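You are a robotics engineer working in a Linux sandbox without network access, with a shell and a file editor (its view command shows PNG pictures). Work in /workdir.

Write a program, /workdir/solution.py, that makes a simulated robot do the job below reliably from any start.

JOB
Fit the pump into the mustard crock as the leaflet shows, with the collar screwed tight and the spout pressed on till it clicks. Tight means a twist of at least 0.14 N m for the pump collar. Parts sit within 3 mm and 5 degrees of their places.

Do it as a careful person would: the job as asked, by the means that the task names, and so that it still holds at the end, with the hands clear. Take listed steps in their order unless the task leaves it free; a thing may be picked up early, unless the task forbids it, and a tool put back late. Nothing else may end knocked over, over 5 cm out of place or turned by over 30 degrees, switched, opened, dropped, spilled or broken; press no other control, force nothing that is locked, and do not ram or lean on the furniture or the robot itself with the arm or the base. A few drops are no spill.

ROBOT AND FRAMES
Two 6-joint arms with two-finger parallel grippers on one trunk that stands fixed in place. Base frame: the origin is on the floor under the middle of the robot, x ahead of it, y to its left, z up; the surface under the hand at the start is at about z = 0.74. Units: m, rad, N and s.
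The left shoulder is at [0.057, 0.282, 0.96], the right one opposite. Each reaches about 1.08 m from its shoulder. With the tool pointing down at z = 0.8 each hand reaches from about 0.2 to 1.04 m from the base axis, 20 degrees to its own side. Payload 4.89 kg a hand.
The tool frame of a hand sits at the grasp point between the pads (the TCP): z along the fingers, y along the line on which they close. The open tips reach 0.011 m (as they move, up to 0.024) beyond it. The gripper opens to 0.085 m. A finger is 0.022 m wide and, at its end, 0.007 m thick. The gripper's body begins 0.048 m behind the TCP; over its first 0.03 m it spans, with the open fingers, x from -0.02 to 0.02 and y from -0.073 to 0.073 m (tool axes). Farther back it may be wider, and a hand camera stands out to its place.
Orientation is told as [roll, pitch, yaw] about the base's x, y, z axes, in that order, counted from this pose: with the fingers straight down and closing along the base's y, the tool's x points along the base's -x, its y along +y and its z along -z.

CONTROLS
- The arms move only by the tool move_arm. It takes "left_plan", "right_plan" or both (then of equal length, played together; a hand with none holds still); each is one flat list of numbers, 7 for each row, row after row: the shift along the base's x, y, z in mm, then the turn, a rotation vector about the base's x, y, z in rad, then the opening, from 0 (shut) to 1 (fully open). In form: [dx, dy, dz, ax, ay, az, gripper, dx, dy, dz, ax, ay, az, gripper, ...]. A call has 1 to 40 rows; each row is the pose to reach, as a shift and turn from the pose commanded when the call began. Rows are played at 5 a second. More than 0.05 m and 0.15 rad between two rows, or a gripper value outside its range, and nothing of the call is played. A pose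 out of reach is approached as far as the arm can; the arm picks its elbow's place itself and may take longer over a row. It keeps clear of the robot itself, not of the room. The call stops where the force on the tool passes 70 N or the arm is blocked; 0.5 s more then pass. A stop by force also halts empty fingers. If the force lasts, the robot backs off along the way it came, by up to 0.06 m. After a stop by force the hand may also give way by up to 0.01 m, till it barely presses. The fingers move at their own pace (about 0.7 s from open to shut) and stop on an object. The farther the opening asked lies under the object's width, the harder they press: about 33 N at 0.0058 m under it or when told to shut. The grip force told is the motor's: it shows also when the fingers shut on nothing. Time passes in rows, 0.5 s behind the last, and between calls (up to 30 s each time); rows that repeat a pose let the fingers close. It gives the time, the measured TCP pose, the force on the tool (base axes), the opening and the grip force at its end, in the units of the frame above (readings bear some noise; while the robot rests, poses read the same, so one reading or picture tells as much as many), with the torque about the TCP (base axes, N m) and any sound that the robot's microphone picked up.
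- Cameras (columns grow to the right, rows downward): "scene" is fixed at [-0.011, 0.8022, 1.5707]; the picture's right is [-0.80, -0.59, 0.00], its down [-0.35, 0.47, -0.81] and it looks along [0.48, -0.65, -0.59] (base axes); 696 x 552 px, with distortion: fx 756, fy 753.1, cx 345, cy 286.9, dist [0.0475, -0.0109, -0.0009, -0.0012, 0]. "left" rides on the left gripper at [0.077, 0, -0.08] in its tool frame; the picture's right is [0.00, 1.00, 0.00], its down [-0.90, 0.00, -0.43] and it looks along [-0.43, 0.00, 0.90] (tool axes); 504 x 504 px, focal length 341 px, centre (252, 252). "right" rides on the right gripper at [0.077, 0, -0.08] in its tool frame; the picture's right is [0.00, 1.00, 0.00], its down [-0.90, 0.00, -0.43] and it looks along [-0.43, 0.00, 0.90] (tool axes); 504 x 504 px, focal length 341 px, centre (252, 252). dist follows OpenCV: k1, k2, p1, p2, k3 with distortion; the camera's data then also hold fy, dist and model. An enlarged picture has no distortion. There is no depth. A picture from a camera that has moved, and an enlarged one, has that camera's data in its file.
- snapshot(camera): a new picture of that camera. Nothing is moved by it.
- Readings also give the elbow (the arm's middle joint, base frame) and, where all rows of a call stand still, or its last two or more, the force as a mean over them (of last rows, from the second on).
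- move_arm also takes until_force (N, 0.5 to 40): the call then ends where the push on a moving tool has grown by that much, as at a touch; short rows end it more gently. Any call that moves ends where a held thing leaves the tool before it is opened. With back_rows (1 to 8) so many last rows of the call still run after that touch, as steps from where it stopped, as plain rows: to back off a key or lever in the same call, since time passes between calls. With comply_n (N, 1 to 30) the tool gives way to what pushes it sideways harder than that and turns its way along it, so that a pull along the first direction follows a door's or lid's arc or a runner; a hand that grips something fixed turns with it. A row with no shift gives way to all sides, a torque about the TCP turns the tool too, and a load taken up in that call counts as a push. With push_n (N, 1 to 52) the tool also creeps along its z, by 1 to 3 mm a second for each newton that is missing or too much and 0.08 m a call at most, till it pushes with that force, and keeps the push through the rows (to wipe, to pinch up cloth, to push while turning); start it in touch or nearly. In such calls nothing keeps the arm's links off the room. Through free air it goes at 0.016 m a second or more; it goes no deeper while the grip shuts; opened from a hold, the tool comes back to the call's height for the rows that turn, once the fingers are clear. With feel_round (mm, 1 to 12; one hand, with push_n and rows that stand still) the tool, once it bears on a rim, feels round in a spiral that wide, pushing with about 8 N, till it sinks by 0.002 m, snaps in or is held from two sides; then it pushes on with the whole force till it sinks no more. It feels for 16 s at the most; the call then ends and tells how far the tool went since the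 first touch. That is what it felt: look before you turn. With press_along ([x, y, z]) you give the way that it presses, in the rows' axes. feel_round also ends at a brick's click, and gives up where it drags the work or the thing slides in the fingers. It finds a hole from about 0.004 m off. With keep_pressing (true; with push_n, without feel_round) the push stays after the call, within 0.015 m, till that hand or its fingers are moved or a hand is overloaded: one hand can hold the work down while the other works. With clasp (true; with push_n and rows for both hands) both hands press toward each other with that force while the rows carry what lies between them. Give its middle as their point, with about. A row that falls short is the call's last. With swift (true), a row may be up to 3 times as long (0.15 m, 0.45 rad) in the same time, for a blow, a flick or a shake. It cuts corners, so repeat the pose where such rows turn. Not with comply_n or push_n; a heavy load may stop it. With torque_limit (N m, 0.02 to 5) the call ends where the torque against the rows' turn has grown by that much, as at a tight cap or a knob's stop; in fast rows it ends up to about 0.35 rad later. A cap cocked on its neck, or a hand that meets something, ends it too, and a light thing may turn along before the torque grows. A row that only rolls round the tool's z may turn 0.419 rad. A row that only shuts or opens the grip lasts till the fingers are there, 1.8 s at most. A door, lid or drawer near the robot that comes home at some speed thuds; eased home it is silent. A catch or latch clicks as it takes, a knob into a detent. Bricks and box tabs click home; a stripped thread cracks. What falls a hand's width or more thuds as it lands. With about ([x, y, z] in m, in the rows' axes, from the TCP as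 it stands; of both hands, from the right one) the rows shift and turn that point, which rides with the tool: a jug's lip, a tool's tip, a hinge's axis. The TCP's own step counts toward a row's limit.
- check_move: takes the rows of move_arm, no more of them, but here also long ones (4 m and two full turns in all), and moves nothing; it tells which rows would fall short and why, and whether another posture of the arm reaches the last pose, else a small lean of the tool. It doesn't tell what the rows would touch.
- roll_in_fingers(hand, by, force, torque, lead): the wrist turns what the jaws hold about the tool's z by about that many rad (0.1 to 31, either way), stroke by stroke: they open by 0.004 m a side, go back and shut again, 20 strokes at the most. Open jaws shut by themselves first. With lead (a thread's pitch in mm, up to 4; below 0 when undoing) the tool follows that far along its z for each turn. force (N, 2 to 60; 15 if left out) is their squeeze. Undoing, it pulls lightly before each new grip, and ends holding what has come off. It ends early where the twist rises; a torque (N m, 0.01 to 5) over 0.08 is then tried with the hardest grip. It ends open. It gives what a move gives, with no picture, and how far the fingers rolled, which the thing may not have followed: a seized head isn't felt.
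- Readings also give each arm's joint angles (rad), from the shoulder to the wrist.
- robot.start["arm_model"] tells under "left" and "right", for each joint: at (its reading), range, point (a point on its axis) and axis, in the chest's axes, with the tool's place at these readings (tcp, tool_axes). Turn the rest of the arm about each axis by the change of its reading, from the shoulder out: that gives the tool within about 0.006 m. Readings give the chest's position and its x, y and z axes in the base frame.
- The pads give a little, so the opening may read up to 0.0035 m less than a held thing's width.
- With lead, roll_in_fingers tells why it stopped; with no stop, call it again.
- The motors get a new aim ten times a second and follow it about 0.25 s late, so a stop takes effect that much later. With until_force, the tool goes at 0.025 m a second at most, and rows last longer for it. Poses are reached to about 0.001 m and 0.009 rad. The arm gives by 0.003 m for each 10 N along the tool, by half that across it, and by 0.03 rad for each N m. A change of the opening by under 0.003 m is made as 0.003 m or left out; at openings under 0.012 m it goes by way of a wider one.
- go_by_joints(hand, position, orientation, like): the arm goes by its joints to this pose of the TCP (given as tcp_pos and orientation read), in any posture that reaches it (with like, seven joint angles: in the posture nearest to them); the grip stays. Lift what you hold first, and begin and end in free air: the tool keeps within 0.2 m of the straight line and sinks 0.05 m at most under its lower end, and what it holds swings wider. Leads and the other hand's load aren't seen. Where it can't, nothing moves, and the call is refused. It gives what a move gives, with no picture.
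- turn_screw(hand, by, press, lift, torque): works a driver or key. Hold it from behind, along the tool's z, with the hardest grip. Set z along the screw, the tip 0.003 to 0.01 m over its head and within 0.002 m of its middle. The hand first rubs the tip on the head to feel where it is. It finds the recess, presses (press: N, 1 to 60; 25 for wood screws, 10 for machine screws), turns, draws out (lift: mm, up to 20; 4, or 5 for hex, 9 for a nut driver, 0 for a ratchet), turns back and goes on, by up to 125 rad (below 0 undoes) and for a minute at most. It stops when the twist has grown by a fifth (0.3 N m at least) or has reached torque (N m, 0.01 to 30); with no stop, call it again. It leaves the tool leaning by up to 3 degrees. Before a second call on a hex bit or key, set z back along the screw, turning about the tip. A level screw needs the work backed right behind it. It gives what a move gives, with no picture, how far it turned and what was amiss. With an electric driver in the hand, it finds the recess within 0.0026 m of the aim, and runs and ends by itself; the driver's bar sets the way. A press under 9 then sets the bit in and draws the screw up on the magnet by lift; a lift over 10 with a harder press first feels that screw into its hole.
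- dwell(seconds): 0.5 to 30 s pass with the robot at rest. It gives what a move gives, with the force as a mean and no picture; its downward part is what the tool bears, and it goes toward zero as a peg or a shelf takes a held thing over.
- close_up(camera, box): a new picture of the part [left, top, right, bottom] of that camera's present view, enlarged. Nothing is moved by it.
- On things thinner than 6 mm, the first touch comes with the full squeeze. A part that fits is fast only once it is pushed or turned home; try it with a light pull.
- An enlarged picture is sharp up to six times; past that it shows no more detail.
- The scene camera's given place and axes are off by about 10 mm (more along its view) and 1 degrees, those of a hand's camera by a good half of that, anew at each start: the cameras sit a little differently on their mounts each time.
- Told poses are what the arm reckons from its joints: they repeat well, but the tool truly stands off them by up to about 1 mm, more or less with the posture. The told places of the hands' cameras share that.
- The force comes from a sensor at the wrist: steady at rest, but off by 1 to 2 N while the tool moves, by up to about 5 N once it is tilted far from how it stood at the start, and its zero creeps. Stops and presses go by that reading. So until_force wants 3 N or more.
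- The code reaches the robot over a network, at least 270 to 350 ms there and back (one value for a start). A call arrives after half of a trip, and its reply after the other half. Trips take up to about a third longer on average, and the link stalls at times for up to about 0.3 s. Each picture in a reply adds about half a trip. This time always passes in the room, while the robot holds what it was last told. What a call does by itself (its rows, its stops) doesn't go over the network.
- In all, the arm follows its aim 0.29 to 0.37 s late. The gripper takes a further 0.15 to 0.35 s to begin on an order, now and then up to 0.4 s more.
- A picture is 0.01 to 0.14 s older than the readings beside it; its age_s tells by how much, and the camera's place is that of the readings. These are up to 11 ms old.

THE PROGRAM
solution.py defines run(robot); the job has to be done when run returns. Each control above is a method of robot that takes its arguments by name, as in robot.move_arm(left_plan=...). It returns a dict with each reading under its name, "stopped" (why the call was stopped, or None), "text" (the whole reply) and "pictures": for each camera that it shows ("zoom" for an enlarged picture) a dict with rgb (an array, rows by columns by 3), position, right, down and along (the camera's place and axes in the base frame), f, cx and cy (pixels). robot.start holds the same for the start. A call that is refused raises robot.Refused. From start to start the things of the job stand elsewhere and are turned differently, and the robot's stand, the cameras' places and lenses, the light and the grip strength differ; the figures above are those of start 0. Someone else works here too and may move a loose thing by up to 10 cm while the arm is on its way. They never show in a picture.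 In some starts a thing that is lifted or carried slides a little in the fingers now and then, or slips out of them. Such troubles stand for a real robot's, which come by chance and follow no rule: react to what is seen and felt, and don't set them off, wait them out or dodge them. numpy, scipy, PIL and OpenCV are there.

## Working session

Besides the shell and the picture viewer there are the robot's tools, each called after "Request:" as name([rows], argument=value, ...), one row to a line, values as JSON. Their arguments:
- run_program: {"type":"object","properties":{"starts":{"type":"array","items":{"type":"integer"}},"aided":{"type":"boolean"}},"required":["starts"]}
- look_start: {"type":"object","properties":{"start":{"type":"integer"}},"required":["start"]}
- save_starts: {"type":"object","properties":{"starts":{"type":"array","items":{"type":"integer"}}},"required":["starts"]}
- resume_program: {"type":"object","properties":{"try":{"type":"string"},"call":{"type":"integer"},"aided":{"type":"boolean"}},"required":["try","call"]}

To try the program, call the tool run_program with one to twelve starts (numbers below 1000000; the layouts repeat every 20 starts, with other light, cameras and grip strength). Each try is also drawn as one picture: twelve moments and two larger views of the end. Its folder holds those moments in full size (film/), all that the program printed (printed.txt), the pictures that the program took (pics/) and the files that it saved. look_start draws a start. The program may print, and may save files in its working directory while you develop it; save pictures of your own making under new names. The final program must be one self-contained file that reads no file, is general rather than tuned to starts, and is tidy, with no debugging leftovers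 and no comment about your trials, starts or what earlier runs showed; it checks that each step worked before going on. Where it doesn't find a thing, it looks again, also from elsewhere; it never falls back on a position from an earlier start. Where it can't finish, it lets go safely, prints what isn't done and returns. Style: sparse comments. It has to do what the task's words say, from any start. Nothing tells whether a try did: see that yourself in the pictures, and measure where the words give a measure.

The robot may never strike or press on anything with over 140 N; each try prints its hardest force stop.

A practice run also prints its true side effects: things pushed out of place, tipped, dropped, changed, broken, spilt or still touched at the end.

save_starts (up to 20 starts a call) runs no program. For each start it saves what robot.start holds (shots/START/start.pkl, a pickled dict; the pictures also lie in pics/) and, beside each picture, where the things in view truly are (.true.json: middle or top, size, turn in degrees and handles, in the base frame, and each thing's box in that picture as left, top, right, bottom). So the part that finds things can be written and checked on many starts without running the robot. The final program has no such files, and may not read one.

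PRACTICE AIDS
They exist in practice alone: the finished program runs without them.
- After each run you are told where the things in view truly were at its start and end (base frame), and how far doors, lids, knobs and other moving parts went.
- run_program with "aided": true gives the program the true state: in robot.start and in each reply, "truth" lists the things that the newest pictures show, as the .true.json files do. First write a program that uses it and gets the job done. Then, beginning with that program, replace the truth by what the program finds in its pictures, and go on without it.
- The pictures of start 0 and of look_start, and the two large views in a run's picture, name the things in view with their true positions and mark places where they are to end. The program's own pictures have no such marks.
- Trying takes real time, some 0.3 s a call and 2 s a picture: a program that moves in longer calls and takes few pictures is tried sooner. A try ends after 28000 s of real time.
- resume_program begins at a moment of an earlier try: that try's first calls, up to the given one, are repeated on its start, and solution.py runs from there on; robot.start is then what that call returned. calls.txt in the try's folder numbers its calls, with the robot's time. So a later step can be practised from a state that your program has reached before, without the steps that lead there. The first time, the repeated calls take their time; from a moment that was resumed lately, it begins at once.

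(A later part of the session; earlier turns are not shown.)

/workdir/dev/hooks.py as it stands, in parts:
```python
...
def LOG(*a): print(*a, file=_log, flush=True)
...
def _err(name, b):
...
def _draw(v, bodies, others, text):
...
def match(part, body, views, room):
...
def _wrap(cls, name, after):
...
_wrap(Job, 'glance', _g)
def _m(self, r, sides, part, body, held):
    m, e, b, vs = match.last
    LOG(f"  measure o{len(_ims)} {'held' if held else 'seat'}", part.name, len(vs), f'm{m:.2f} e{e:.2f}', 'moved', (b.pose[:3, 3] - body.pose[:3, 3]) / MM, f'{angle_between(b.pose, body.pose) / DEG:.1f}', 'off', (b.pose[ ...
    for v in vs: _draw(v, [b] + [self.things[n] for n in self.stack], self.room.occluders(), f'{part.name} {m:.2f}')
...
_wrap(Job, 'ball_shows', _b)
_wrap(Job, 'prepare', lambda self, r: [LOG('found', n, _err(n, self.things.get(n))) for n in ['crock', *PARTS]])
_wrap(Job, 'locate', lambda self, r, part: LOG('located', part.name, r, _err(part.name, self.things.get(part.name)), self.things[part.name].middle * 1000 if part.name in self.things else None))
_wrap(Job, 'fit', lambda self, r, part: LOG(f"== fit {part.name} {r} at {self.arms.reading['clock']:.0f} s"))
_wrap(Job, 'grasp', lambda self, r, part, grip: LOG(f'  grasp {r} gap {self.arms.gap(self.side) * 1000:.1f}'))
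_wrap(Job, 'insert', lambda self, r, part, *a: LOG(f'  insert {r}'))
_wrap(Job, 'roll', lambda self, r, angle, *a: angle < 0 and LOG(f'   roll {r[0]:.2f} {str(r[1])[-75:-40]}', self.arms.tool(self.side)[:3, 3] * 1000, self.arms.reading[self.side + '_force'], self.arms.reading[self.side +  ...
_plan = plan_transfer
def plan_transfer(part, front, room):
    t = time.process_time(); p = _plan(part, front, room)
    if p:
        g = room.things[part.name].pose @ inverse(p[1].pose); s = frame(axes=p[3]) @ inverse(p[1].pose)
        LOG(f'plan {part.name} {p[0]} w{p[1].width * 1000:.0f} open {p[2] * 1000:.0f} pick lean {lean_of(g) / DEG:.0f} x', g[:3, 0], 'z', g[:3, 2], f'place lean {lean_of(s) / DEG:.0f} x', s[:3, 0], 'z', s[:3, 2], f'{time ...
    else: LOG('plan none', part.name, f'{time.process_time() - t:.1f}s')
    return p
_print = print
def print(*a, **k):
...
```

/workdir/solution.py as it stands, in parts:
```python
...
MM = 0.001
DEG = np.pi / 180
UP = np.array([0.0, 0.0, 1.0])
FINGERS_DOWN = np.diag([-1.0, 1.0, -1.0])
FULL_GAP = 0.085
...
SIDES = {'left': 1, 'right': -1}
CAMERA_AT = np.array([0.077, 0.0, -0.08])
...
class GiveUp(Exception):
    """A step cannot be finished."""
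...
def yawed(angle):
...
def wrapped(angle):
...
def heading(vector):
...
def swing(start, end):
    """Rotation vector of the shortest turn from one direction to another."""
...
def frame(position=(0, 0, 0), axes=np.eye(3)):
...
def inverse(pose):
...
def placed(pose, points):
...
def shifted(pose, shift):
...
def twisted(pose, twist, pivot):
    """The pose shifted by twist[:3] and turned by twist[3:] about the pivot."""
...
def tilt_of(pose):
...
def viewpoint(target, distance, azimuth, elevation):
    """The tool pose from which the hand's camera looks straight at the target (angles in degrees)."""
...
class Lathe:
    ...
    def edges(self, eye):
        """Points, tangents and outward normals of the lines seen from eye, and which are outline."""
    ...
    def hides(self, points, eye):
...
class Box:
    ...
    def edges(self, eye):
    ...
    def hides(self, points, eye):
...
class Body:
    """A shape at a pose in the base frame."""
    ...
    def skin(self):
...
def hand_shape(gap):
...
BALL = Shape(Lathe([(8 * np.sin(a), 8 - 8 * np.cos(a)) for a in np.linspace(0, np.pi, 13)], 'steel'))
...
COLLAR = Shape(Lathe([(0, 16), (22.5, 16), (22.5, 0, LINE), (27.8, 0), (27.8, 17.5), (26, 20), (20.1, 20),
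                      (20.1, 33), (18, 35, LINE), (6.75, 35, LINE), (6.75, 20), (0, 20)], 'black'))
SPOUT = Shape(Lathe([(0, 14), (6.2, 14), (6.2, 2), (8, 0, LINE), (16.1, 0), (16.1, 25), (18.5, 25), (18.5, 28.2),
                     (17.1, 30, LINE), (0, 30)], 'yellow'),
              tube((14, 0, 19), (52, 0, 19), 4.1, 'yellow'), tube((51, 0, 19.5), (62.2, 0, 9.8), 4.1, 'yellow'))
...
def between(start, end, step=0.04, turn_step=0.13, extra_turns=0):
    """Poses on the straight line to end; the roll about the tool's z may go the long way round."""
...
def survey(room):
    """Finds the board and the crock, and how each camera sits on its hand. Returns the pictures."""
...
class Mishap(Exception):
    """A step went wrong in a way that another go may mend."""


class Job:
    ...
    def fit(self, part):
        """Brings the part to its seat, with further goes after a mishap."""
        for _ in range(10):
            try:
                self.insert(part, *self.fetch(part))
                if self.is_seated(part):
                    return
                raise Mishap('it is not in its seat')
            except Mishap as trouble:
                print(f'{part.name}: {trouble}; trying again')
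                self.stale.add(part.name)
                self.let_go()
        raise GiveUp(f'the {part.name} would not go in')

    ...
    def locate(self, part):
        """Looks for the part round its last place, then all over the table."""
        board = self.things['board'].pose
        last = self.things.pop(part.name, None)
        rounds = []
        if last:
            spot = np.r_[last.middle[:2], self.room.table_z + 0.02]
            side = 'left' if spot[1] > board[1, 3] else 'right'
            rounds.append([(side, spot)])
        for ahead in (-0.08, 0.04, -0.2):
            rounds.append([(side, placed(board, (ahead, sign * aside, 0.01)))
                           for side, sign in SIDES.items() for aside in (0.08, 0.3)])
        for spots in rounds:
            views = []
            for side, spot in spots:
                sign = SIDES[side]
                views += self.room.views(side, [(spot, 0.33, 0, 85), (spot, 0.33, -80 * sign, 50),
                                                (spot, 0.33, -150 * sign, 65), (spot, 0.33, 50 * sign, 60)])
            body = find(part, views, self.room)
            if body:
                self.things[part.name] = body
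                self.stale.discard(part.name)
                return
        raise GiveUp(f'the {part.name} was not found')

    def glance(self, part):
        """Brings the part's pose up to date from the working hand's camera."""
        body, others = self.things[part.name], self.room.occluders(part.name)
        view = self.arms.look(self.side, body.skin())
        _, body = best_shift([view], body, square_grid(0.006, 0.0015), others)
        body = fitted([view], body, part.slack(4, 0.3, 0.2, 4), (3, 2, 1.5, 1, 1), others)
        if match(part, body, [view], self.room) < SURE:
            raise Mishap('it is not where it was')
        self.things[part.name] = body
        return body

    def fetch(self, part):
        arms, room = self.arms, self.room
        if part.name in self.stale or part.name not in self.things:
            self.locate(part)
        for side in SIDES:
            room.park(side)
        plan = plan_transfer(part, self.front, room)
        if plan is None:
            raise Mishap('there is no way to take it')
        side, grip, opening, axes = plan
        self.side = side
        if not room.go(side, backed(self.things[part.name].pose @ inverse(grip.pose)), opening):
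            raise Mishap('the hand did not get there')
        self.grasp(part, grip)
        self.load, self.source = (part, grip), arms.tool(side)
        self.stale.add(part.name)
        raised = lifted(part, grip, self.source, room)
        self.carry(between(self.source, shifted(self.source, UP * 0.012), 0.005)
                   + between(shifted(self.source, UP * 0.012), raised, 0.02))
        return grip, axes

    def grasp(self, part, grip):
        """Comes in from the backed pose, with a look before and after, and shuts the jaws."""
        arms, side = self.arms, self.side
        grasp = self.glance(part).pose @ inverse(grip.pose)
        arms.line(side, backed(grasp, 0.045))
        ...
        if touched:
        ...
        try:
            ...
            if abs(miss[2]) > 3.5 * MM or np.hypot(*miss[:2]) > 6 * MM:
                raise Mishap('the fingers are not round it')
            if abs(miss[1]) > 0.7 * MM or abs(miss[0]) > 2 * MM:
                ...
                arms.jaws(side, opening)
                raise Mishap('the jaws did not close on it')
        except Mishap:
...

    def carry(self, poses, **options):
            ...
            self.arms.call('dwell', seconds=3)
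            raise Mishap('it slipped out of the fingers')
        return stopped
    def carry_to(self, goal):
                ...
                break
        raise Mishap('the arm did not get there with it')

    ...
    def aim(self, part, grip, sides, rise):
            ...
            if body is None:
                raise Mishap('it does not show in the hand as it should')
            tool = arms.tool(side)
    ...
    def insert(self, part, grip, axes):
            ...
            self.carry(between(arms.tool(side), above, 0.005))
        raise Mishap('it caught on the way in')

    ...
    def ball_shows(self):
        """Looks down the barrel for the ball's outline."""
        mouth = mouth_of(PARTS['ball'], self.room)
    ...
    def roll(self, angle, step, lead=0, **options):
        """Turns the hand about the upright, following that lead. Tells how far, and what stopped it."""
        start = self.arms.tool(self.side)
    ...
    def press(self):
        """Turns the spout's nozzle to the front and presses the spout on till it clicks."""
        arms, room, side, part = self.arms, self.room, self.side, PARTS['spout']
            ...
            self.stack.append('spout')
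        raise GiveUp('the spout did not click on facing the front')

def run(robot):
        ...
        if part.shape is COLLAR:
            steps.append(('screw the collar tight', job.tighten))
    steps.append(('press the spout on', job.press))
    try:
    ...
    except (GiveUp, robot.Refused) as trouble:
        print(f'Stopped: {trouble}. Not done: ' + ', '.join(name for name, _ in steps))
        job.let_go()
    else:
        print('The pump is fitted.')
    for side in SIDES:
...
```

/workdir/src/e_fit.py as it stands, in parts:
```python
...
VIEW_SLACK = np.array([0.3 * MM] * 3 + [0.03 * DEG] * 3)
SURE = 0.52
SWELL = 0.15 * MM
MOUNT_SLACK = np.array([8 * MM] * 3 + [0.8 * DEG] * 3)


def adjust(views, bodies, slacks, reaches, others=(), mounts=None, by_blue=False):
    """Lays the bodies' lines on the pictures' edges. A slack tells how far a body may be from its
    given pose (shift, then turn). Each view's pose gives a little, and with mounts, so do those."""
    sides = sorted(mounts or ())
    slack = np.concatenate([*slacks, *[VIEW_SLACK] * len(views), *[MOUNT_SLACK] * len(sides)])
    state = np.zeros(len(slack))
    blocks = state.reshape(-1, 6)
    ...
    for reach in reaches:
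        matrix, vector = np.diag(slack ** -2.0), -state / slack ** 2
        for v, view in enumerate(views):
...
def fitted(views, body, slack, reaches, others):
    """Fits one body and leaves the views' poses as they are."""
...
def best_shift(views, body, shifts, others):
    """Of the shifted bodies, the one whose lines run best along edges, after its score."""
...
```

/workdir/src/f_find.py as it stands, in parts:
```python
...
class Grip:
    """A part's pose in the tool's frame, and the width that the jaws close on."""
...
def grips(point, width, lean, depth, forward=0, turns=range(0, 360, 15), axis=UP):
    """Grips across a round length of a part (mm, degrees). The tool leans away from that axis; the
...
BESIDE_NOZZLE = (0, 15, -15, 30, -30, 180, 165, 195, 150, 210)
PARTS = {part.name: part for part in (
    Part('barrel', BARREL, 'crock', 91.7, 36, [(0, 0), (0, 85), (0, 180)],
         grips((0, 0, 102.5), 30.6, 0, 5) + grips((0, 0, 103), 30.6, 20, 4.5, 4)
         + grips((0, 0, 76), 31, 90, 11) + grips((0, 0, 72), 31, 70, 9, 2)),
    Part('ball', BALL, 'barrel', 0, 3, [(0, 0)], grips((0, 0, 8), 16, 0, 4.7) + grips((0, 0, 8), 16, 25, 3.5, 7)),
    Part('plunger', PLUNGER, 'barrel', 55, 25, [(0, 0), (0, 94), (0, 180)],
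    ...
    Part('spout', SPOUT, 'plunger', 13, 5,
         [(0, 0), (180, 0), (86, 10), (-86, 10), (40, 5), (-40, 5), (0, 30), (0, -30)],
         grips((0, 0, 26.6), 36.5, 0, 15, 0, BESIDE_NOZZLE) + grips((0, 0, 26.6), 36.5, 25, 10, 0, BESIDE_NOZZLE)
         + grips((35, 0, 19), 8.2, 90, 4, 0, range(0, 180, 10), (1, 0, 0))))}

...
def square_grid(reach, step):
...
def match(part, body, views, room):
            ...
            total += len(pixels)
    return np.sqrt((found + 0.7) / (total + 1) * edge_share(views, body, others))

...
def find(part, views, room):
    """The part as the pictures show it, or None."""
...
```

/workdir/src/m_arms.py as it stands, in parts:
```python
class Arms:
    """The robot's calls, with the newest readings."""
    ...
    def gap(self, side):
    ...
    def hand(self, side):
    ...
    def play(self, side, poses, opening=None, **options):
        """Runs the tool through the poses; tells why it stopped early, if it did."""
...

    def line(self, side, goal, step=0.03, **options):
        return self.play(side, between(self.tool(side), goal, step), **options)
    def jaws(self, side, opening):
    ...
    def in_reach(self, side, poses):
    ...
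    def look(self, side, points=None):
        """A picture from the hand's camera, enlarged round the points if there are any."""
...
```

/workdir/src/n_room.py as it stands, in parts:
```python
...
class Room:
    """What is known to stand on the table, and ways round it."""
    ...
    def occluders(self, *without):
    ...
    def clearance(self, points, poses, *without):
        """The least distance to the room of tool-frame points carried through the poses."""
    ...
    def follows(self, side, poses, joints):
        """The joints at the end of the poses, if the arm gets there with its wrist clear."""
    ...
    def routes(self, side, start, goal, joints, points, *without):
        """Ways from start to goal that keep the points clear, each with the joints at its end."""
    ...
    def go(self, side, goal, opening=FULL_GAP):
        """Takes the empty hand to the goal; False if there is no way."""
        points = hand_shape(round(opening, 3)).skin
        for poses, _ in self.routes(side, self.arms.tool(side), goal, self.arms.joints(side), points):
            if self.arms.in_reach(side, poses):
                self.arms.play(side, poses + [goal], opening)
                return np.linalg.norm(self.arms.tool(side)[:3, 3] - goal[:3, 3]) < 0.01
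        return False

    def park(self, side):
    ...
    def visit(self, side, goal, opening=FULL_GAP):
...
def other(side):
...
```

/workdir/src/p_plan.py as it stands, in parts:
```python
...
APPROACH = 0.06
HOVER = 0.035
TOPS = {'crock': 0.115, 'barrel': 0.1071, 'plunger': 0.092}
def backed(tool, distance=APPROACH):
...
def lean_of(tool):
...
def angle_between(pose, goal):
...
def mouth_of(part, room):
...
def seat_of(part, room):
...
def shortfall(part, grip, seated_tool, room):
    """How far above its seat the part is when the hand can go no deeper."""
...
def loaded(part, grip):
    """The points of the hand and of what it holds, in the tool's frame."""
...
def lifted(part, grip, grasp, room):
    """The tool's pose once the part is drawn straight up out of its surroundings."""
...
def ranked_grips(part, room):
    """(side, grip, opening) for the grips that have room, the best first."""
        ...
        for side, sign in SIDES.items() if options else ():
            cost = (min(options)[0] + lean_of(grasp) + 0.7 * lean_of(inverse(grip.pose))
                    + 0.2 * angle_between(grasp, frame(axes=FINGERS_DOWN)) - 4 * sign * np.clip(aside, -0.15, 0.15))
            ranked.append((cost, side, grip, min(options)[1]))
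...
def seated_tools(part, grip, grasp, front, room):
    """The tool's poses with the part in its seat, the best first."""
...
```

View /tmp/a.png

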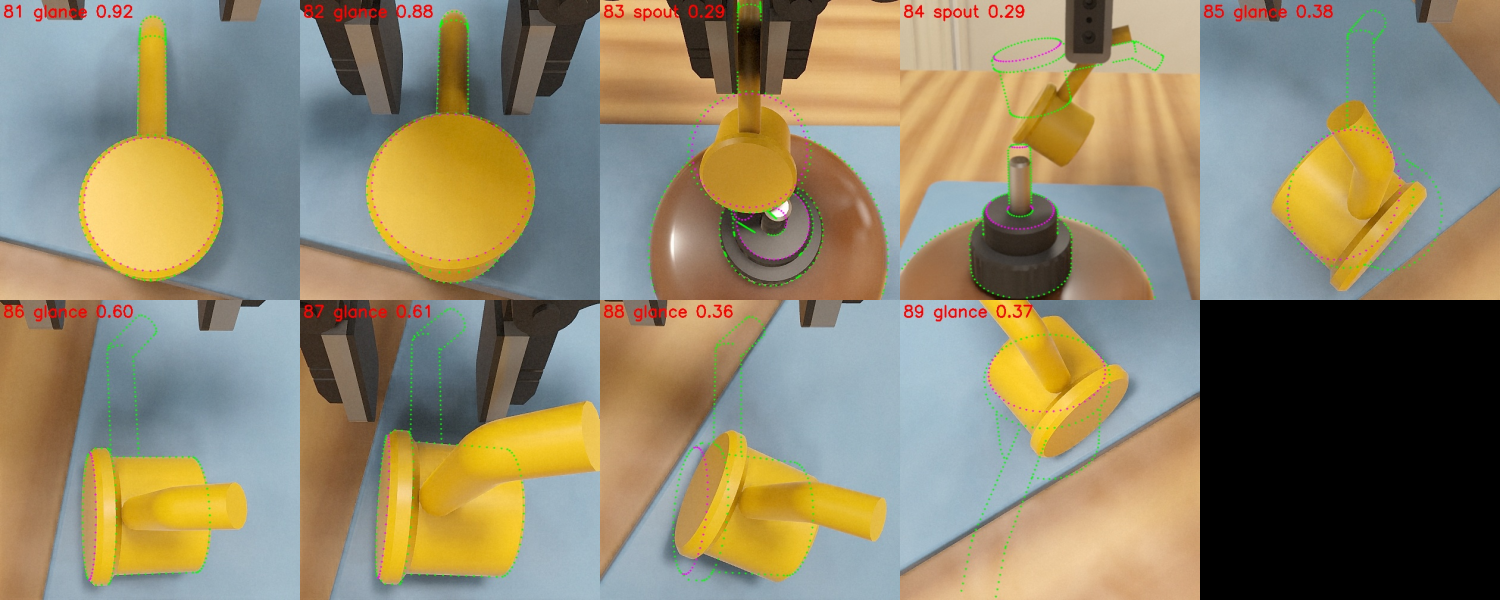

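```bash
cd /workdir; python3 - <<'E'
p='src/e_fit.py'; s=open(p).read()
s=s.replace('''def adjust(views, bodies, slacks, reaches, others=(), mounts=None, by_blue=False):
    """Lays the bodies' lines on the pictures' edges. A slack tells how far a body may be from its
    given pose (shift, then turn). Each view's pose gives a little, and with mounts, so do those."""
    sides = sorted(mounts or ())
    slack = np.concatenate([*slacks, *[VIEW_SLACK] * len(views), *[MOUNT_SLACK] * len(sides)])
''','''def adjust(views, bodies, slacks, reaches, others=(), mounts=None, by_blue=False, joined=0):
    """Lays the bodies' lines on the pictures' edges. A slack tells how far a body may be from its
    given pose (shift, then turn); the first bodies, as many as are joined, may also shift as one.
    Each view's pose gives a little, and with mounts, so do those."""
    sides = sorted(mounts or ())
    slack = np.concatenate([*slacks, *[VIEW_SLACK] * len(views), *[MOUNT_SLACK] * len(sides)])
    spread = np.diag(slack ** 2)
    spread[:6 * joined, :6 * joined] += np.tile(np.diag(JOINT_SLACK ** 2), (joined, joined))
    prior = np.linalg.inv(spread)
''')
s=s.replace("matrix, vector = np.diag(slack ** -2.0), -state / slack ** 2","matrix, vector = prior.copy(), -prior @ state")
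s=s.replace('''SURE = 0.52
SWELL = 0.15 * MM
MOUNT_SLACK = np.array([8 * MM] * 3 + [0.8 * DEG] * 3)
''','''MOUNT_SLACK = np.array([8 * MM] * 3 + [0.8 * DEG] * 3)
JOINT_SLACK = np.array([2, 2, 0.5, 0, 0, 0]) * MM
SWELL = 0.15 * MM
SURE = 0.55
''')
open(p,'w').write(s)

p='src/f_find.py'; s=open(p).read()
s=s.replace("np.sqrt((found + 0.7) / (total + 1) * edge_share(views, body, others))","np.cbrt((found + 0.7) / (total + 1) * edge_share(views, body, others) ** 2)")
s=s.replace('''(0, 30), (0, -30)],
         grips((0, 0, 26.6), 36.5, 0, 15, 0, BESIDE_NOZZLE) + grips((0, 0, 26.6), 36.5, 25, 10, 0, BESIDE_NOZZLE)
''','''(0, 30), (0, -30),
          (86, -45), (-86, -45), (0, -86)],
         grips((0, 0, 26.6), 36.5, 0, 15, 0, BESIDE_NOZZLE) + grips((0, 0, 26.6), 36.5, 25, 10, 0, BESIDE_NOZZLE)
         + grips((0, 0, 26.6), 36.5, 50, 10, 0, (0, 180))
''')
s+='''

def best_of(part, options, shifts, views, room):
    """The option that shows best once it is shifted and fitted; in doubt the first, unshifted."""
    others = room.occluders(part.name)
    scored = sorted((best_shift(views, option, shifts, others) for option in options), key=first, reverse=True)
    slack = part.slack(1 if part.shape is BALL else 4, 4, 4, 8)
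    bodies = [fitted(views, body, slack, (4, 3, 2, 1.5), others)
              for body in (options[0], *(body for _, body in scored[:3]))]
    return max(bodies, key=lambda body: match(part, body, views, room) + 0.03 * (body is bodies[0]))
'''
open(p,'w').write(s)

p='src/n_room.py'; s=open(p).read()
s=s.replace('''        points = hand_shape(round(opening, 3)).skin
        for poses, _ in self.routes(side, self.arms.tool(side), goal''','''        points = hand_shape(round(opening, 3)).skin
        if self.clearance(points, [self.arms.tool(side)]) < 3 * MM:
            self.arms.line(side, backed(self.arms.tool(side)), 0.005, until_force=8)
        for poses, _ in self.routes(side, self.arms.tool(side), goal''')
open(p,'w').write(s)

p='src/p_plan.py'; s=open(p).read()
s=s.replace("HOVER = 0.035","HOVER = 0.045")
s=s.replace('''            cost = (min(options)[0] + lean_of(grasp) + 0.7 * lean_of(inverse(grip.pose))
''','''            cost = (min(options)[0] + lean_of(grasp) + 0.7 * lean_of(inverse(grip.pose)) + 40 * grip.contact[0]
''')
a=s.index("def plan_transfer")
s=s[:a]+'''def plan_placing(part, side, grip, start, joints, front, room, before=()):
    """A way on which the arm brings the held part over its seat and can then lower it; or None."""
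    for seated in seated_tools(part, grip, start, front, room)[:14]:
        short = shortfall(part, grip, seated, room)
        if short > part.leeway:
            continue
        hover, release = shifted(seated, UP * (part.depth + HOVER)), shifted(seated, UP * short)
        placing = between(hover, release) + between(release, backed(release))
        for way, end in itertools.islice(room.routes(side, start, hover, joints, loaded(part, grip), part.name), 1):
            if room.follows(side, placing, end) is not None and room.arms.in_reach(side, [*before, *way, *placing]):
                return way
    return None


def plan_picking(part, front, room):
    """(side, grip, opening, way to the part) for a grip with which the arm can also place it; or None."""
    arms = room.arms
    for side, grip, opening in ranked_grips(part, room)[:40]:
        grasp = room.things[part.name].pose @ inverse(grip.pose)
        raised = lifted(part, grip, grasp, room)
        picking = between(backed(grasp), grasp) + between(grasp, raised)
        points = hand_shape(round(opening, 3)).skin
        for way, joints in room.routes(side, arms.tool(side), backed(grasp), arms.joints(side), points):
            joints = room.follows(side, picking, joints)
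            if joints is not None and arms.in_reach(side, way + picking):
                if plan_placing(part, side, grip, raised, joints, front, room, way + picking):
                    return side, grip, opening, way
                break
    return None
'''
open(p,'w').write(s)
E
cat > src/q_job.py <<'E'


# ---------------------------------------------------------------- the job

TIGHT = 0.22
STROKE = 3.0
LEAD = 3 * MM
THREAD_TRAVEL = 9 * MM
BALL_SEAT = 27 * MM


class Mishap(Exception):
    """A step went wrong in a way that another go may mend."""


class Job:
    def __init__(self, robot):
        self.arms = Arms(robot)
        self.room = Room(self.arms)
        self.things = self.room.things
        self.seated = set()
        self.stale = set()
        self.front = np.pi
        self.side = 'left'
        self.held = self.grip = self.source = None

    def prepare(self):
        views = survey(self.room)
        for name in ('barrel', 'spout', 'collar', 'plunger', 'ball'):
            body = find(PARTS[name], views, self.room)
            if body:
                self.things[name] = body
        self.front = heading(-self.things['board'].pose[:3, 0])

    def persist(self, step, part):
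        """Does the step, with a new look and another go after each mishap."""
        for go in range(10):
            try:
                if go:
                    self.look_again(part)
                return step(part)
            except Mishap as trouble:
                print(f'{part.name}: {trouble}')
                self.stale.add(part.name)
                self.put_back()
        raise GiveUp(f'the {part.name} went wrong too often')

    def fit(self, part):
        if part.name not in self.seated:
            self.fetch(part)
            self.insert(part)
            if not self.in_seat(part, list(SIDES)):
                raise Mishap('it is not in its seat')

    # ------------------------------------------------------------ looking

    def look_again(self, part):
        """Finds the crock anew, and sees whether the part is on it."""
        room, crock = self.room, self.things['crock']
        views = [view for side, sign in SIDES.items() for view in room.views(
            side, [(crock.middle, 0.4, 0, 90), (crock.middle, 0.38, -80 * sign, 50)])]
        _, moved = best_shift(views, crock, square_grid(0.12, 0.003), [])
        moved = fitted(views, moved, np.array([0.005, 0.005] + [1e-5] * 4), (4, 3, 2, 1.5), [])
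        if edge_share(views, moved, []) < 0.4:
            raise Mishap('the crock does not show')
        for name in ('crock', *self.seated - {'ball'}):
            body = self.things[name]
            self.things[name] = Body(body.shape, shifted(body.pose, moved.middle - crock.middle))
        mouth = mouth_of(part, room)
        if not any(room.visit(self.side, viewpoint(mouth, 0.25, azimuth, 60)) for azimuth in (0, 40, -40)):
            raise Mishap('the hand did not get to the crock')
        self.in_seat(part, self.watch(mouth))

    def locate(self, part):
        """Looks for the part round its last place, then all over the table."""
        board = self.things['board'].pose
        last = self.things.pop(part.name, None)
        rounds = []
        if last:
            spot = np.r_[last.middle[:2], self.room.table_z + 0.02]
            rounds.append([('left' if spot[1] > board[1, 3] else 'right', spot)])
        for ahead in (-0.08, 0.04, -0.2):
            rounds.append([(side, placed(board, (ahead, sign * aside, 0.01)))
                           for side, sign in SIDES.items() for aside in (0.08, 0.3)])
        for spots in rounds:
            views = []
            for side, spot in spots:
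                sign = SIDES[side]
                views += self.room.views(side, [(spot, 0.33, 0, 85), (spot, 0.33, -80 * sign, 50),
                                                (spot, 0.33, -150 * sign, 65), (spot, 0.33, 50 * sign, 60)])
            body = find(part, views, self.room)
            if body:
                self.things[part.name] = body
                self.stale.discard(part.name)
                return
        raise GiveUp(f'the {part.name} was not found')

    def glance(self, part):
        """Brings the part's pose up to date from the working hand's camera."""
        body, others = self.things[part.name], self.room.occluders(part.name)
        view = self.arms.look(self.side, body.skin())
        _, body = best_shift([view], body, square_grid(0.006, 0.0015), others)
        body = fitted([view], body, part.slack(4, 0.3, 0.2, 4), (3, 2, 1.5, 1, 1), others)
        if match(part, body, [view], self.room) < SURE:
            raise Mishap('it is not where it was')
        self.things[part.name] = body
        return body

    def watch(self, target):
        """Brings the other hand's camera to the target's side. Tells whose cameras now see it."""
        side = other(self.side)
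        self.things['hand'] = hand = self.arms.hand(self.side)
        ring = target + np.array(list(itertools.product((-0.02, 0.02), (-0.02, 0.02), (-0.02, 0, 0.02))))
        stands = [viewpoint(target, 0.3, -azimuth * SIDES[side], elevation)
                  for elevation in (22, 35) for azimuth in (85, 60, 110, 35)]
        stands.sort(key=lambda tool: hand.hides(ring, placed(tool, CAMERA_AT)).sum() // 4)
        there = any(self.room.go(side, tool) for tool in stands)
        del self.things['hand']
        return [self.side, side] if there else [self.side]

    def measure(self, part, sides, options, shifts):
        """Fits the crock with what sits in it, and the best of the part's options, to new pictures.
        None unless they show the part."""
        room, foot = self.room, self.things['crock'].pose[:3, 3]
        span = np.concatenate([options[0].skin(), mouth_of(part, room) + square_grid(0.04, 0.04)])
        span[:, 2] = span[:, 2].clip(foot[2] + 0.085)
        views = [self.arms.look(side, np.concatenate([span + UP * 0.01, [foot + UP * 0.09]])) for side in sides]
        names = ['crock', *sorted(self.seated - {'ball', part.name})]
        heights = [self.things[name].pose[2, 3] for name in names]
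        stack = [Body(self.things[name].shape, frame((*foot[:2], z))) for name, z in zip(names, heights)]
        slacks = [np.r_[0.5 * MM, 0.5 * MM, (2 if name == 'crock' else 0.5) * MM, [0.1 * DEG] * 3] for name in names]
        body = best_of(part, options, shifts, views, room)
        *stack, body = adjust(views, stack + [body], slacks + [part.slack(1, 1, 1, 2)], (4, 3, 2, 1.5, 1, 1, 0.7),
                              room.occluders(part.name, *names), joined=len(names))
        if edge_share(views, stack[0], stack[1:] + [body]) < 0.4:
            raise Mishap('the crock is not where it was')
        for name, each, z in zip(names, stack, heights):
            self.things[name] = Body(each.shape, frame((*each.pose[:2, 3], z), each.pose[:3, :3]))
        return body if match(part, body, views, room) > SURE else None

    def in_seat(self, part, sides):
        """Whether the part sits on the crock as it should."""
        if part.shape is BALL:
            fits = self.ball_shows()
            if fits:
                self.things.pop('ball', None)
        else:
            seat = seat_of(part, self.room)
            yaws = np.arange(0, 360, 10) * DEG if part.shape is SPOUT else [0]
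            options = [Body(part.shape, frame(seat, yawed(self.front + yaw))) for yaw in yaws]
            shifts = np.concatenate([square_grid(0.002, 0.002) + UP * rise for rise in np.arange(-0.01, 0.04, 0.002)])
            body = self.measure(part, sides, options, shifts)
            fits = False
            if body:
                self.things[part.name] = body
                self.stale.discard(part.name)
                miss = body.pose[:3, 3] - seat_of(part, self.room)
                fits = miss[2] < 3 * MM and np.hypot(*miss[:2]) < 4 * MM and tilt_of(body.pose) < 5 * DEG
        (self.seated.add if fits else self.seated.discard)(part.name)
        return fits

    def ball_shows(self):
        """Looks down the barrel for the ball's outline."""
        mouth = mouth_of(PARTS['ball'], self.room)
        if not any(self.room.visit(self.side, viewpoint(mouth, 0.19, azimuth, 90)) for azimuth in (0, 60, -60)):
            raise Mishap('the camera did not get over the barrel')
        views = [self.arms.look(self.side, mouth + square_grid(0.015, 0.015))]
        barrel = fitted(views, self.things['barrel'], PARTS['barrel'].slack(2, 0.1, 0.1), (2, 1.5, 1), [])
        ball = Body(BALL, frame(placed(barrel.pose, UP * BALL_SEAT)))
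        _, ball = best_shift(views, ball, square_grid(0.0016, 0.0004), [])
        ball = fitted(views, ball, PARTS['ball'].slack(0.5, 0.1, 0), (0.5, 0.5), [])
        return edge_share(views, ball, []) > 0.6

    # ------------------------------------------------------------ picking and carrying

    def fetch(self, part):
        arms, room = self.arms, self.room
        if part.name in self.stale or part.name not in self.things:
            self.locate(part)
        for side in SIDES:
            room.park(side)
        plan = plan_picking(part, self.front, room)
        if plan is None:
            raise Mishap('there is no way to take it')
        self.side, grip, opening, way = plan
        if not arms.travel(self.side, way, opening):
            raise Mishap('the hand did not get there')
        self.grasp(part, grip)
        tool = arms.tool(self.side)
        self.held, self.grip, self.source = part, grip, self.things.pop(part.name).pose
        self.stale.add(part.name)
        eased = shifted(tool, UP * 0.012)
        self.carry(between(tool, eased, 0.005) + between(eased, lifted(part, grip, tool, room), 0.02))

    def grasp(self, part, grip):
        """Comes in from the backed pose, with a look before and after, and shuts the jaws."""
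        arms, side = self.arms, self.side
        grasp = self.glance(part).pose @ inverse(grip.pose)
        arms.line(side, backed(grasp, 0.045))
        if arms.line(side, grasp, 0.005, until_force=5):
            arms.line(side, backed(arms.tool(side), 1 * MM))
        try:
            miss = placed(inverse(arms.tool(side)), (self.glance(part).pose @ inverse(grip.pose))[:3, 3])
            if abs(miss[2]) > 3.5 * MM or np.hypot(*miss[:2]) > 6 * MM:
                raise Mishap('the fingers are not round it')
            if abs(miss[1]) > 0.7 * MM or abs(miss[0]) > 2 * MM:
                shift = arms.tool(side)[:3, :2] @ miss[:2]
                arms.line(side, shifted(arms.tool(side), shift * (1, 1, shift[2] > 0)), until_force=5)
            opening = arms.openings[side]
            arms.jaws(side, 0)
            if abs(arms.gap(side) - grip.width) > 3.5 * MM:
                arms.jaws(side, opening)
                raise Mishap('the jaws did not close on it')
        except Mishap:
            arms.line(side, backed(arms.tool(side)), 0.02)
            raise

    def carry(self, poses, **options):
        arms, side = self.arms, self.side
        arms.play(side, poses, **options)
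        if arms.gap(side) < max(self.grip.width - 8 * MM, self.grip.width / 2):
            self.set_free()
            arms.line(side, shifted(arms.tool(side), UP * 0.04), 0.02)
            raise Mishap('it slipped out of the fingers')

    def set_free(self):
        self.things[self.held.name] = Body(self.held.shape, self.arms.tool(self.side) @ self.grip.pose)
        self.held = None

    def release(self):
        arms, side = self.arms, self.side
        arms.jaws(side, min(arms.gap(side) + 0.012, FULL_GAP))
        arms.line(side, backed(arms.tool(side), 0.015), 0.005)
        arms.line(side, backed(arms.tool(side), APPROACH - 0.015), 0.02)

    def put_back(self):
        """Sets what the hand holds down where it was taken from, or else straight below."""
        arms, room, side, part = self.arms, self.room, self.side, self.held
        if not part:
            return
        room.park(other(side))
        home = self.source @ inverse(self.grip.pose)
        ways = room.routes(side, arms.tool(side), lifted(part, self.grip, home, room), arms.joints(side),
                           loaded(part, self.grip))
        arms.play(side, next(ways, [[]])[0])
        down = min(arms.tool(side)[2, 3] - home[2, 3], 0.3) + 0.003
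        arms.line(side, shifted(arms.tool(side), -UP * down), 0.005, until_force=4)
        self.set_free()
        self.release()

    # ------------------------------------------------------------ putting in

    def hover(self, part):
        """Carries the part to above its seat and brings the other camera up."""
        arms, room, side = self.arms, self.room, self.side
        room.park(other(side))
        way = plan_placing(part, side, self.grip, arms.tool(side), arms.joints(side), self.front, room)
        if way is None:
            raise Mishap('there is no way to put it in from this grip')
        self.carry(way + way[-1:])
        if np.linalg.norm(arms.tool(side)[:3, 3] - way[-1][:3, 3]) > 0.01:
            raise Mishap('the arm did not get there with it')
        return self.watch(mouth_of(part, room) + UP * 0.02)

    def see_grip(self, part, sides):
        """Measures how the part sits in the fingers, where it may have slid or swung."""
        tool = self.arms.tool(self.side)
        pose = tool @ self.grip.pose
        pitches, slides = [0], np.arange(-8, 3)[:, None] * UP * MM
        if part.shape is not BALL:
            pitches = sorted(range(-90, 91, 5), key=abs)
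            slides = np.array([(x, 0, z) for x in range(-12, 13, 2) for z in range(-20, 21, 2)]) * MM @ tool[:3, :3].T
        options = [Body(part.shape, twisted(pose, np.r_[0, 0, 0, tool[:3, 1] * pitch * DEG],
                                            placed(pose, self.grip.contact))) for pitch in pitches]
        body = self.measure(part, sides, options, slides)
        if body is None:
            self.carry([tool])
            raise Mishap('it does not show in the hand as it should')
        self.grip = Grip(inverse(tool) @ body.pose, self.grip.width, self.grip.contact)
        return body.pose

    def aim(self, part, sides):
        """Brings the part square over its guide; False if it has swung too far for that."""
        for _ in range(4):
            pose = self.see_grip(part, sides)
            upright = np.zeros(3) if part.shape is BALL else swing(pose[:3, 2], UP)
            if np.linalg.norm(upright) > 12 * DEG:
                return False
            shift = mouth_of(part, self.room) + UP * 0.007 - pose[:3, 3]
            tool = self.arms.tool(self.side)
            goal = twisted(tool, np.r_[shift, upright], pose[:3, 3])
            self.carry(between(tool, goal, 0.01, 0.05) + [goal], until_force=6)
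            if np.linalg.norm(shift) < (3 if part.shape is BALL else 1.5) * MM and np.linalg.norm(upright) < 1.5 * DEG:
                break
        return True

    def lower(self, part):
        """Lowers the part as far as the hand can go with it; False if it catches on the way."""
        arms, room = self.arms, self.room
        above = arms.tool(self.side)
        foot = (above @ self.grip.pose)[:3, 3]
        entered = shifted(above, mouth_of(part, room) - UP * min(0.7 * part.depth, 0.04) - foot)
        seated = shifted(above, seat_of(part, room) - foot)
        short = min(shortfall(part, self.grip, seated, room), part.leeway + 4 * MM)
        end = shifted(seated, UP * (short if short or part.shape is BALL else -3 * MM))
        way = between(above, entered, 0.004) + between(entered, end, 0.004)
        self.carry([pose for pose in way if pose[2, 3] > end[2, 3]] + [end], until_force=5)
        if arms.tool(self.side)[2, 3] - seated[2, 3] < min(short, part.leeway) + 4.5 * MM:
            return True
        self.carry(between(arms.tool(self.side), above, 0.005))
        return False

    def insert(self, part):
        sides = self.hover(part)
        for _ in range(5):
            if not self.aim(part, sides):
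                sides = self.hover(part)
            elif self.lower(part):
                self.set_free()
                self.release()
                return
        raise Mishap('it caught on the way in')

    # ------------------------------------------------------------ making fast

    def take_seated(self, part, grip):
        if not self.room.visit(self.side, backed(self.things[part.name].pose @ inverse(grip.pose)), grip.width + 0.014):
            raise Mishap('the hand did not get there')
        self.grasp(part, grip)

    def leave_seated(self, part, grip):
        """Lets go and gives the part's pose as the cameras then see it."""
        self.things[part.name] = Body(part.shape, self.arms.tool(self.side) @ grip.pose)
        self.release()
        if not self.in_seat(part, self.watch(self.things[part.name].middle)):
            raise Mishap('it has left its seat')
        return self.things[part.name].pose

    def roll(self, angle, step, lead=0, **options):
        """Turns the hand about the upright, following that lead. Tells how far, and what stopped it."""
        start = self.arms.tool(self.side)
        poses = [twisted(start, np.r_[0, 0, lead * a / (2 * np.pi), 0, 0, a], start[:3, 3])
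                 for a in np.linspace(0, angle, int(abs(angle) / step) + 2)[1:]]
        stopped = self.arms.play(self.side, poses, **options)
        done = heading(self.arms.tool(self.side)[:3, 0]) - heading(start[:3, 0])
        return wrapped(done - angle / 2) + angle / 2, stopped or ''

    def tighten(self, part):
        """Screws the collar down till the twist rises, then slowly till that has passed what counts as tight."""
        self.fit(part)
        arms, side, grip = self.arms, self.side, part.grips[0]
        self.things['collar'] = Body(COLLAR, frame(self.things['collar'].pose[:3, 3], yawed(STROKE / 2)))
        self.take_seated(part, grip)
        slow, tight = 0, False
        for _ in range(16):
            if slow:
                done, stopped = self.roll(-0.58, 0.015, LEAD, torque_limit=TIGHT)
            else:
                done, stopped = self.roll(-STROKE, 0.1, LEAD, torque_limit=0.08)
            tight = slow and 'torque' in stopped
            if tight or stopped and 'torque' not in stopped:
                break
            slow = 2 if stopped else max(slow - 1, 0)
            # The jaws open between strokes, so each stroke's twist counts from nothing.
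            arms.jaws(side, grip.width + 0.012)
            self.roll(-done, 0.25)
            arms.jaws(side, 0)
        pose = self.leave_seated(part, grip)
        if not tight or pose[2, 3] > seat_of(part, self.room)[2] - THREAD_TRAVEL + 2.5 * MM:
            raise Mishap('it is not tight yet')

    def press(self, part):
        """Turns the spout's nozzle to the front and presses the spout on till it clicks."""
        self.fit(part)
        arms, side, pose = self.arms, self.side, self.things['spout'].pose
        for force in (27, 27, 33, 39, 39):
            off = wrapped(self.front - heading(pose[:3, 0]))
            if 'snap' in arms.sounds and abs(off) < 2 * DEG:
                return
            step = np.clip(off, -1.7, 1.7)
            halfway = frame(axes=yawed(heading(pose[:3, 0]) + step / 2))
            grip = min((grip for grip in part.grips if lean_of(inverse(grip.pose)) < DEG and not grip.contact[0]),
                       key=lambda grip: angle_between(halfway @ inverse(grip.pose), frame(axes=FINGERS_DOWN))
                       + 3 * abs(grip.pose[1, 0]))
            self.things['spout'] = Body(SPOUT, frame(pose[:3, 3], yawed(heading(pose[:3, 0]))))
            self.take_seated(part, grip)
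            self.roll(step, 0.1)
            if step == off and 'snap' not in arms.sounds:
                arms.line(side, shifted(arms.tool(side), -UP * 0.018), 0.002, until_force=force)
            pose = self.leave_seated(part, grip)
        raise GiveUp('the spout did not click on facing the front')


def run(robot):
    job = Job(robot)
    steps = [(f'fit the {name}', job.fit, part) for name, part in PARTS.items()]
    steps.insert(-1, ('screw the collar tight', job.tighten, PARTS['collar']))
    steps.append(('press the spout on', job.press, PARTS['spout']))
    try:
        job.prepare()
        while steps:
            job.persist(*steps[0][1:])
            del steps[0]
    except (GiveUp, robot.Refused) as trouble:
        print(f'Stopped: {trouble}. Not done: ' + ', '.join(step[0] for step in steps))
        job.put_back()
    else:
        print('The pump is fitted.')
    for side in SIDES:
        job.room.park(side)
E
python3 - <<'E'
p='/workdir/src/m_arms.py'; s=open(p).read()
s=s.replace('''    def line(self, side''','''    def travel(self, side, poses, opening=None):
        self.play(side, poses + poses[-1:], opening)
        return np.linalg.norm(self.tool(side)[:3, 3] - poses[-1][:3, 3]) < 0.01

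    def line(self, side''')
open(p,'w').write(s)
p='/workdir/src/n_room.py'; s=open(p).read()
s=s.replace('''                self.arms.play(side, poses + [goal], opening)
                return np.linalg.norm(self.arms.tool(side)[:3, 3] - goal[:3, 3]) < 0.01
''','''                return self.arms.travel(side, poses, opening)
''')
open(p,'w').write(s)
p='/workdir/dev/hooks.py'; s=open(p).read()
a=s.index("def _m(self"); b=s.index("_wrap(Job, 'prepare'")
s=s[:a]+'''def _m(self, r, part, sides, options, shifts):
    if isinstance(r, Exception): LOG('  measure', r)
    m, e, b, vs = match.last; body = options[0]; held = self.held
    LOG(f"  measure o{len(_ims)} {'held' if held else 'seat'}", part.name, len(vs), f'm{m:.2f}', 'moved', (b.pose[:3, 3] - body.pose[:3, 3]) / MM, f'{angle_between(b.pose, body.pose) / DEG:.0f}', 'off', (b.pose[:3, 3] - (mouth_of(part, self.room) if held else seat_of(part, self.room))) / MM, _err(part.name, b), '| guide', _err(part.guide, self.things[part.guide]).split('tilt')[0][4:], f"e{edge_share(vs, self.things['crock'], self.room.occluders('crock') + [b]):.2f}")
    for v in vs: _draw(v, [b] + [self.things[n] for n in ['crock', *self.seated - {'ball', part.name}]], self.room.occluders(), f'{part.name} {m:.2f}')
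_wrap(Job, 'measure', _m)
_es = edge_share
def edge_share(views, body, others):
    edge_share.last = (_es(views, body, others), views, body); return edge_share.last[0]
def _b(self, r):
    e, vs, b = edge_share.last; LOG(f'  ball o{len(_ims)} {r} {e:.2f}', _T.get('ball', {}).get('centre')); _draw(vs[0], [b], [], 'ball')
_wrap(Job, 'ball_shows', _b)
_wrap(Job, 'look_again', lambda self, r, part: LOG('  looked again', r, _err('crock', self.things['crock']), sorted(self.seated)))
_wrap(Job, 'lower', lambda self, r, part: r is True or LOG('  lower', r, self.arms.tool(self.side)[:3, 3] * 1000))
'''+s[b:]
s=s.replace("_wrap(Job, 'fit', lambda self, r, part: LOG(f\"== fit {part.name} {r} at","_wrap(Job, 'persist', lambda self, r, step, part: LOG(f\"== {part.name} {r} at")
s=s.replace("_wrap(Job, 'insert', lambda self, r, part, *a: LOG(f'  insert {r}'))\n","")
a=s.index("_plan = plan_transfer"); b=s.index("_print = print")
s=s[:a]+'''_plan = plan_picking
def plan_picking(part, front, room):
    t = time.process_time(); p = _plan(part, front, room)
    if p:
        g = room.things[part.name].pose @ inverse(p[1].pose)
        LOG(f'plan {part.name} {p[0]} w{p[1].width * 1000:.0f} open {p[2] * 1000:.0f} pick lean {lean_of(g) / DEG:.0f} x', g[:3, 0], 'z', g[:3, 2], f'place lean {lean_of(inverse(p[1].pose)) / DEG:.0f}', f'{time.process_time() - t:.1f}s')
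    else: LOG('plan none', part.name, f'{time.process_time() - t:.1f}s')
    return p
'''+s[b:]
open(p,'w').write(s)
E
cat > dev/sum.sh <<'E'
#!/bin/sh
# short digest of a batch
for d in /workdir/runs/$1_start*; do echo "## $(basename $d)"; python3 - $d <<'P'
import sys,re
L=open(sys.argv[1]+'/log.txt').read().split('\n')
for l in L:
    show=l.startswith(('>>','plan none','located','Traceback','  File','  lower','  looked','   [')) or 'Error' in l
    if l.startswith('plan ') and 'pick lean 0 ' not in l or ' w8 ' in l: show=True
    m=re.search(r' m(\d\.\d\d)',l)
    if m and float(m[1])<0.68: show=True
    m=re.search(r'held .*moved \[(.*?)\] (\d+)',l)
    if m and (max(abs(float(x)) for x in m[1].split())>2 or int(m[2])>2): show=True
    m=re.search(r'err \[(.*?)\]',l)
    if m and max(abs(float(x)) for x in m[1].split())>2.5: show=True
    if 'snap' in l or 'The pump is fitted' in l: show=False
    if show: print(l[:185])
P
done
E
chmod +x dev/sum.sh; dev/mk.sh dev/hooks.py; python3 -m pyflakes solution.py 2>/dev/null | head
```

```text
1635 solution.py
```

Request:
run_program(starts=[0,1,5,11,16,13], aided=true)

```text
start 0: the program ran to its end; ended at 647 s after 349 calls; force stops 0; side effects: none; picture: runs/020_start0/film.png
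truly, at the start (base frame, m): pump barrel middle [0.657, 0.18, 0.805], turned 132.0 degrees; valve ball middle [0.532, 0.125, 0.767], turned -90.0 degrees; pump plunger middle [0.526, 0.229, 0.798], turned -143.0 degrees; pump collar middle [0.638, -0.191, 0.769], turned 14.0 degrees; pump spout middle [0.509, -0.21, 0.767], turned 101.0 degrees; mustard crock middle [0.592, -0.015, 0.809], turned -90.0 degrees; blue prep board middle [0.592, -0.015, 0.771], turned -90.0 degrees
truly, at the end (base frame, m): pump plunger middle [0.592, -0.016, 0.873], turned -145.0 degrees; pump collar middle [0.592, -0.015, 0.872], turned 23.0 degrees; pump spout middle [0.568, -0.015, 0.92], turned -91.0 degrees
spout: it is not where it was
spout: it slipped out of the fingers
The pump is fitted.

start 1: the program ran to its end; ended at 495 s after 260 calls; force stops 0; side effects: none; picture: runs/020_start1/film.png
truly, at the start (base frame, m): pump barrel middle [0.625, 0.212, 0.805], turned -106.0 degrees; valve ball middle [0.532, 0.125, 0.767], turned -90.0 degrees; pump plunger middle [0.407, 0.148, 0.749], turned 70.0 degrees; pump collar middle [0.667, -0.145, 0.769], turned 16.0 degrees; pump spout middle [0.571, -0.198, 0.767], turned -7.0 degrees; mustard crock middle [0.592, -0.015, 0.809], turned -90.0 degrees; blue prep board middle [0.592, -0.015, 0.771], turned -90.0 degrees; mustard pump leaflet middle [0.834, 0.063, 0.873], turned -92.0 degrees
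truly, at the end (base frame, m): pump barrel middle [0.592, -0.015, 0.828], turned -109.0 degrees; valve ball middle [0.592, -0.015, 0.81], turned -72.0 degrees; pump plunger middle [0.591, -0.015, 0.873], turned -131.0 degrees; pump collar middle [0.592, -0.015, 0.872], turned 31.0 degrees; pump spout middle [0.568, -0.015, 0.92], turned -90.0 degrees
The pump is fitted.

start 5: the program ran to its end; ended at 940 s after 501 calls; force stops 0; side effects: none; picture: runs/020_start5/film.png
truly, at the start (base frame, m): pump barrel middle [0.646, 0.226, 0.793], turned 161.0 degrees; valve ball middle [0.582, 0.075, 0.767], turned -90.0 degrees; pump plunger middle [0.46, -0.087, 0.749], turned -93.0 degrees; pump collar middle [0.698, -0.194, 0.769], turned -109.0 degrees; pump spout middle [0.561, -0.201, 0.767], turned -179.0 degrees; mustard crock middle [0.642, -0.065, 0.809], turned -90.0 degrees; mustard pump leaflet middle [0.893, -0.107, 0.873], turned -86.0 degrees
truly, at the end (base frame, m): pump barrel middle [0.642, -0.065, 0.828], turned 160.0 degrees; pump plunger middle [0.642, -0.065, 0.873], turned -139.0 degrees; pump collar middle [0.642, -0.065, 0.872], turned -71.0 degrees; pump spout middle [0.619, -0.065, 0.92], turned -90.0 degrees
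plunger: it is not where it was
plunger: it is not where it was
plunger: it is not where it was
plunger: it is not where it was
plunger: it is not where it was
plunger: it is not where it was
The pump is fitted.

start 11: the program ran to its end; ended at 509 s after 259 calls; force stops 0; side effects: none; picture: runs/020_start11/film.png
truly, at the start (base frame, m): pump barrel middle [0.646, 0.193, 0.805], turned -131.0 degrees; valve ball middle [0.532, 0.075, 0.767], turned -90.0 degrees; pump plunger middle [0.513, 0.153, 0.798], turned -96.0 degrees; pump collar middle [0.684, -0.267, 0.769], turned 84.0 degrees; pump spout middle [0.43, -0.001, 0.752], turned -96.0 degrees; mustard crock middle [0.592, -0.065, 0.809], turned -90.0 degrees; blue prep board middle [0.592, -0.065, 0.771], turned -90.0 degrees
truly, at the end (base frame, m): pump barrel middle [0.592, -0.064, 0.828], turned -130.0 degrees; valve ball middle [0.592, -0.064, 0.81], turned 177.0 degrees; pump plunger middle [0.592, -0.064, 0.873], turned -96.0 degrees; pump collar middle [0.592, -0.065, 0.872], turned 92.0 degrees; pump spout middle [0.568, -0.064, 0.92], turned -90.0 degrees
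The pump is fitted.

start 16: the program ran to its end; ended at 517 s after 263 calls; force stops 0; side effects: none; picture: runs/020_start16/film.png
truly, at the start (base frame, m): pump barrel middle [0.698, 0.132, 0.805], turned -53.0 degrees; valve ball middle [0.532, 0.125, 0.767], turned -90.0 degrees; pump plunger middle [0.413, -0.009, 0.749], turned -99.0 degrees; pump collar middle [0.686, -0.136, 0.769], turned 74.0 degrees; pump spout middle [0.458, -0.259, 0.756], turned 1.0 degrees; mustard crock middle [0.592, -0.015, 0.809], turned -90.0 degrees; mustard pump leaflet middle [0.852, 0.085, 0.873], turned -90.0 degrees; blue prep board middle [0.592, -0.015, 0.771], turned -90.0 degrees
truly, at the end (base frame, m): pump barrel middle [0.592, -0.016, 0.828], turned -60.0 degrees; valve ball middle [0.592, -0.016, 0.81], turned -101.0 degrees; pump plunger middle [0.592, -0.016, 0.873], turned 25.0 degrees; pump collar middle [0.592, -0.015, 0.872], turned 82.0 degrees; pump spout middle [0.568, -0.016, 0.92], turned -90.0 degrees
The pump is fitted.

start 13: the program ran to its end; ended at 487 s after 259 calls; force stops 0; side effects: none; picture: runs/020_start13/film.png
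truly, at the start (base frame, m): pump barrel middle [0.617, 0.177, 0.805], turned -46.0 degrees; valve ball middle [0.532, 0.125, 0.767], turned -90.0 degrees; pump plunger middle [0.542, 0.251, 0.798], turned 167.0 degrees; pump collar middle [0.624, -0.184, 0.769], turned -22.0 degrees; pump spout middle [0.492, -0.175, 0.767], turned -146.0 degrees; mustard crock middle [0.592, -0.015, 0.809], turned -90.0 degrees; blue prep board middle [0.592, -0.015, 0.771], turned -90.0 degrees
truly, at the end (base frame, m): pump barrel middle [0.592, -0.016, 0.828], turned -47.0 degrees; valve ball middle [0.592, -0.016, 0.81], turned -77.0 degrees; pump plunger middle [0.591, -0.016, 0.873], turned 167.0 degrees; pump collar middle [0.592, -0.015, 0.872], turned -12.0 degrees; pump spout middle [0.568, -0.016, 0.92], turned -89.0 degrees
The pump is fitted.
```

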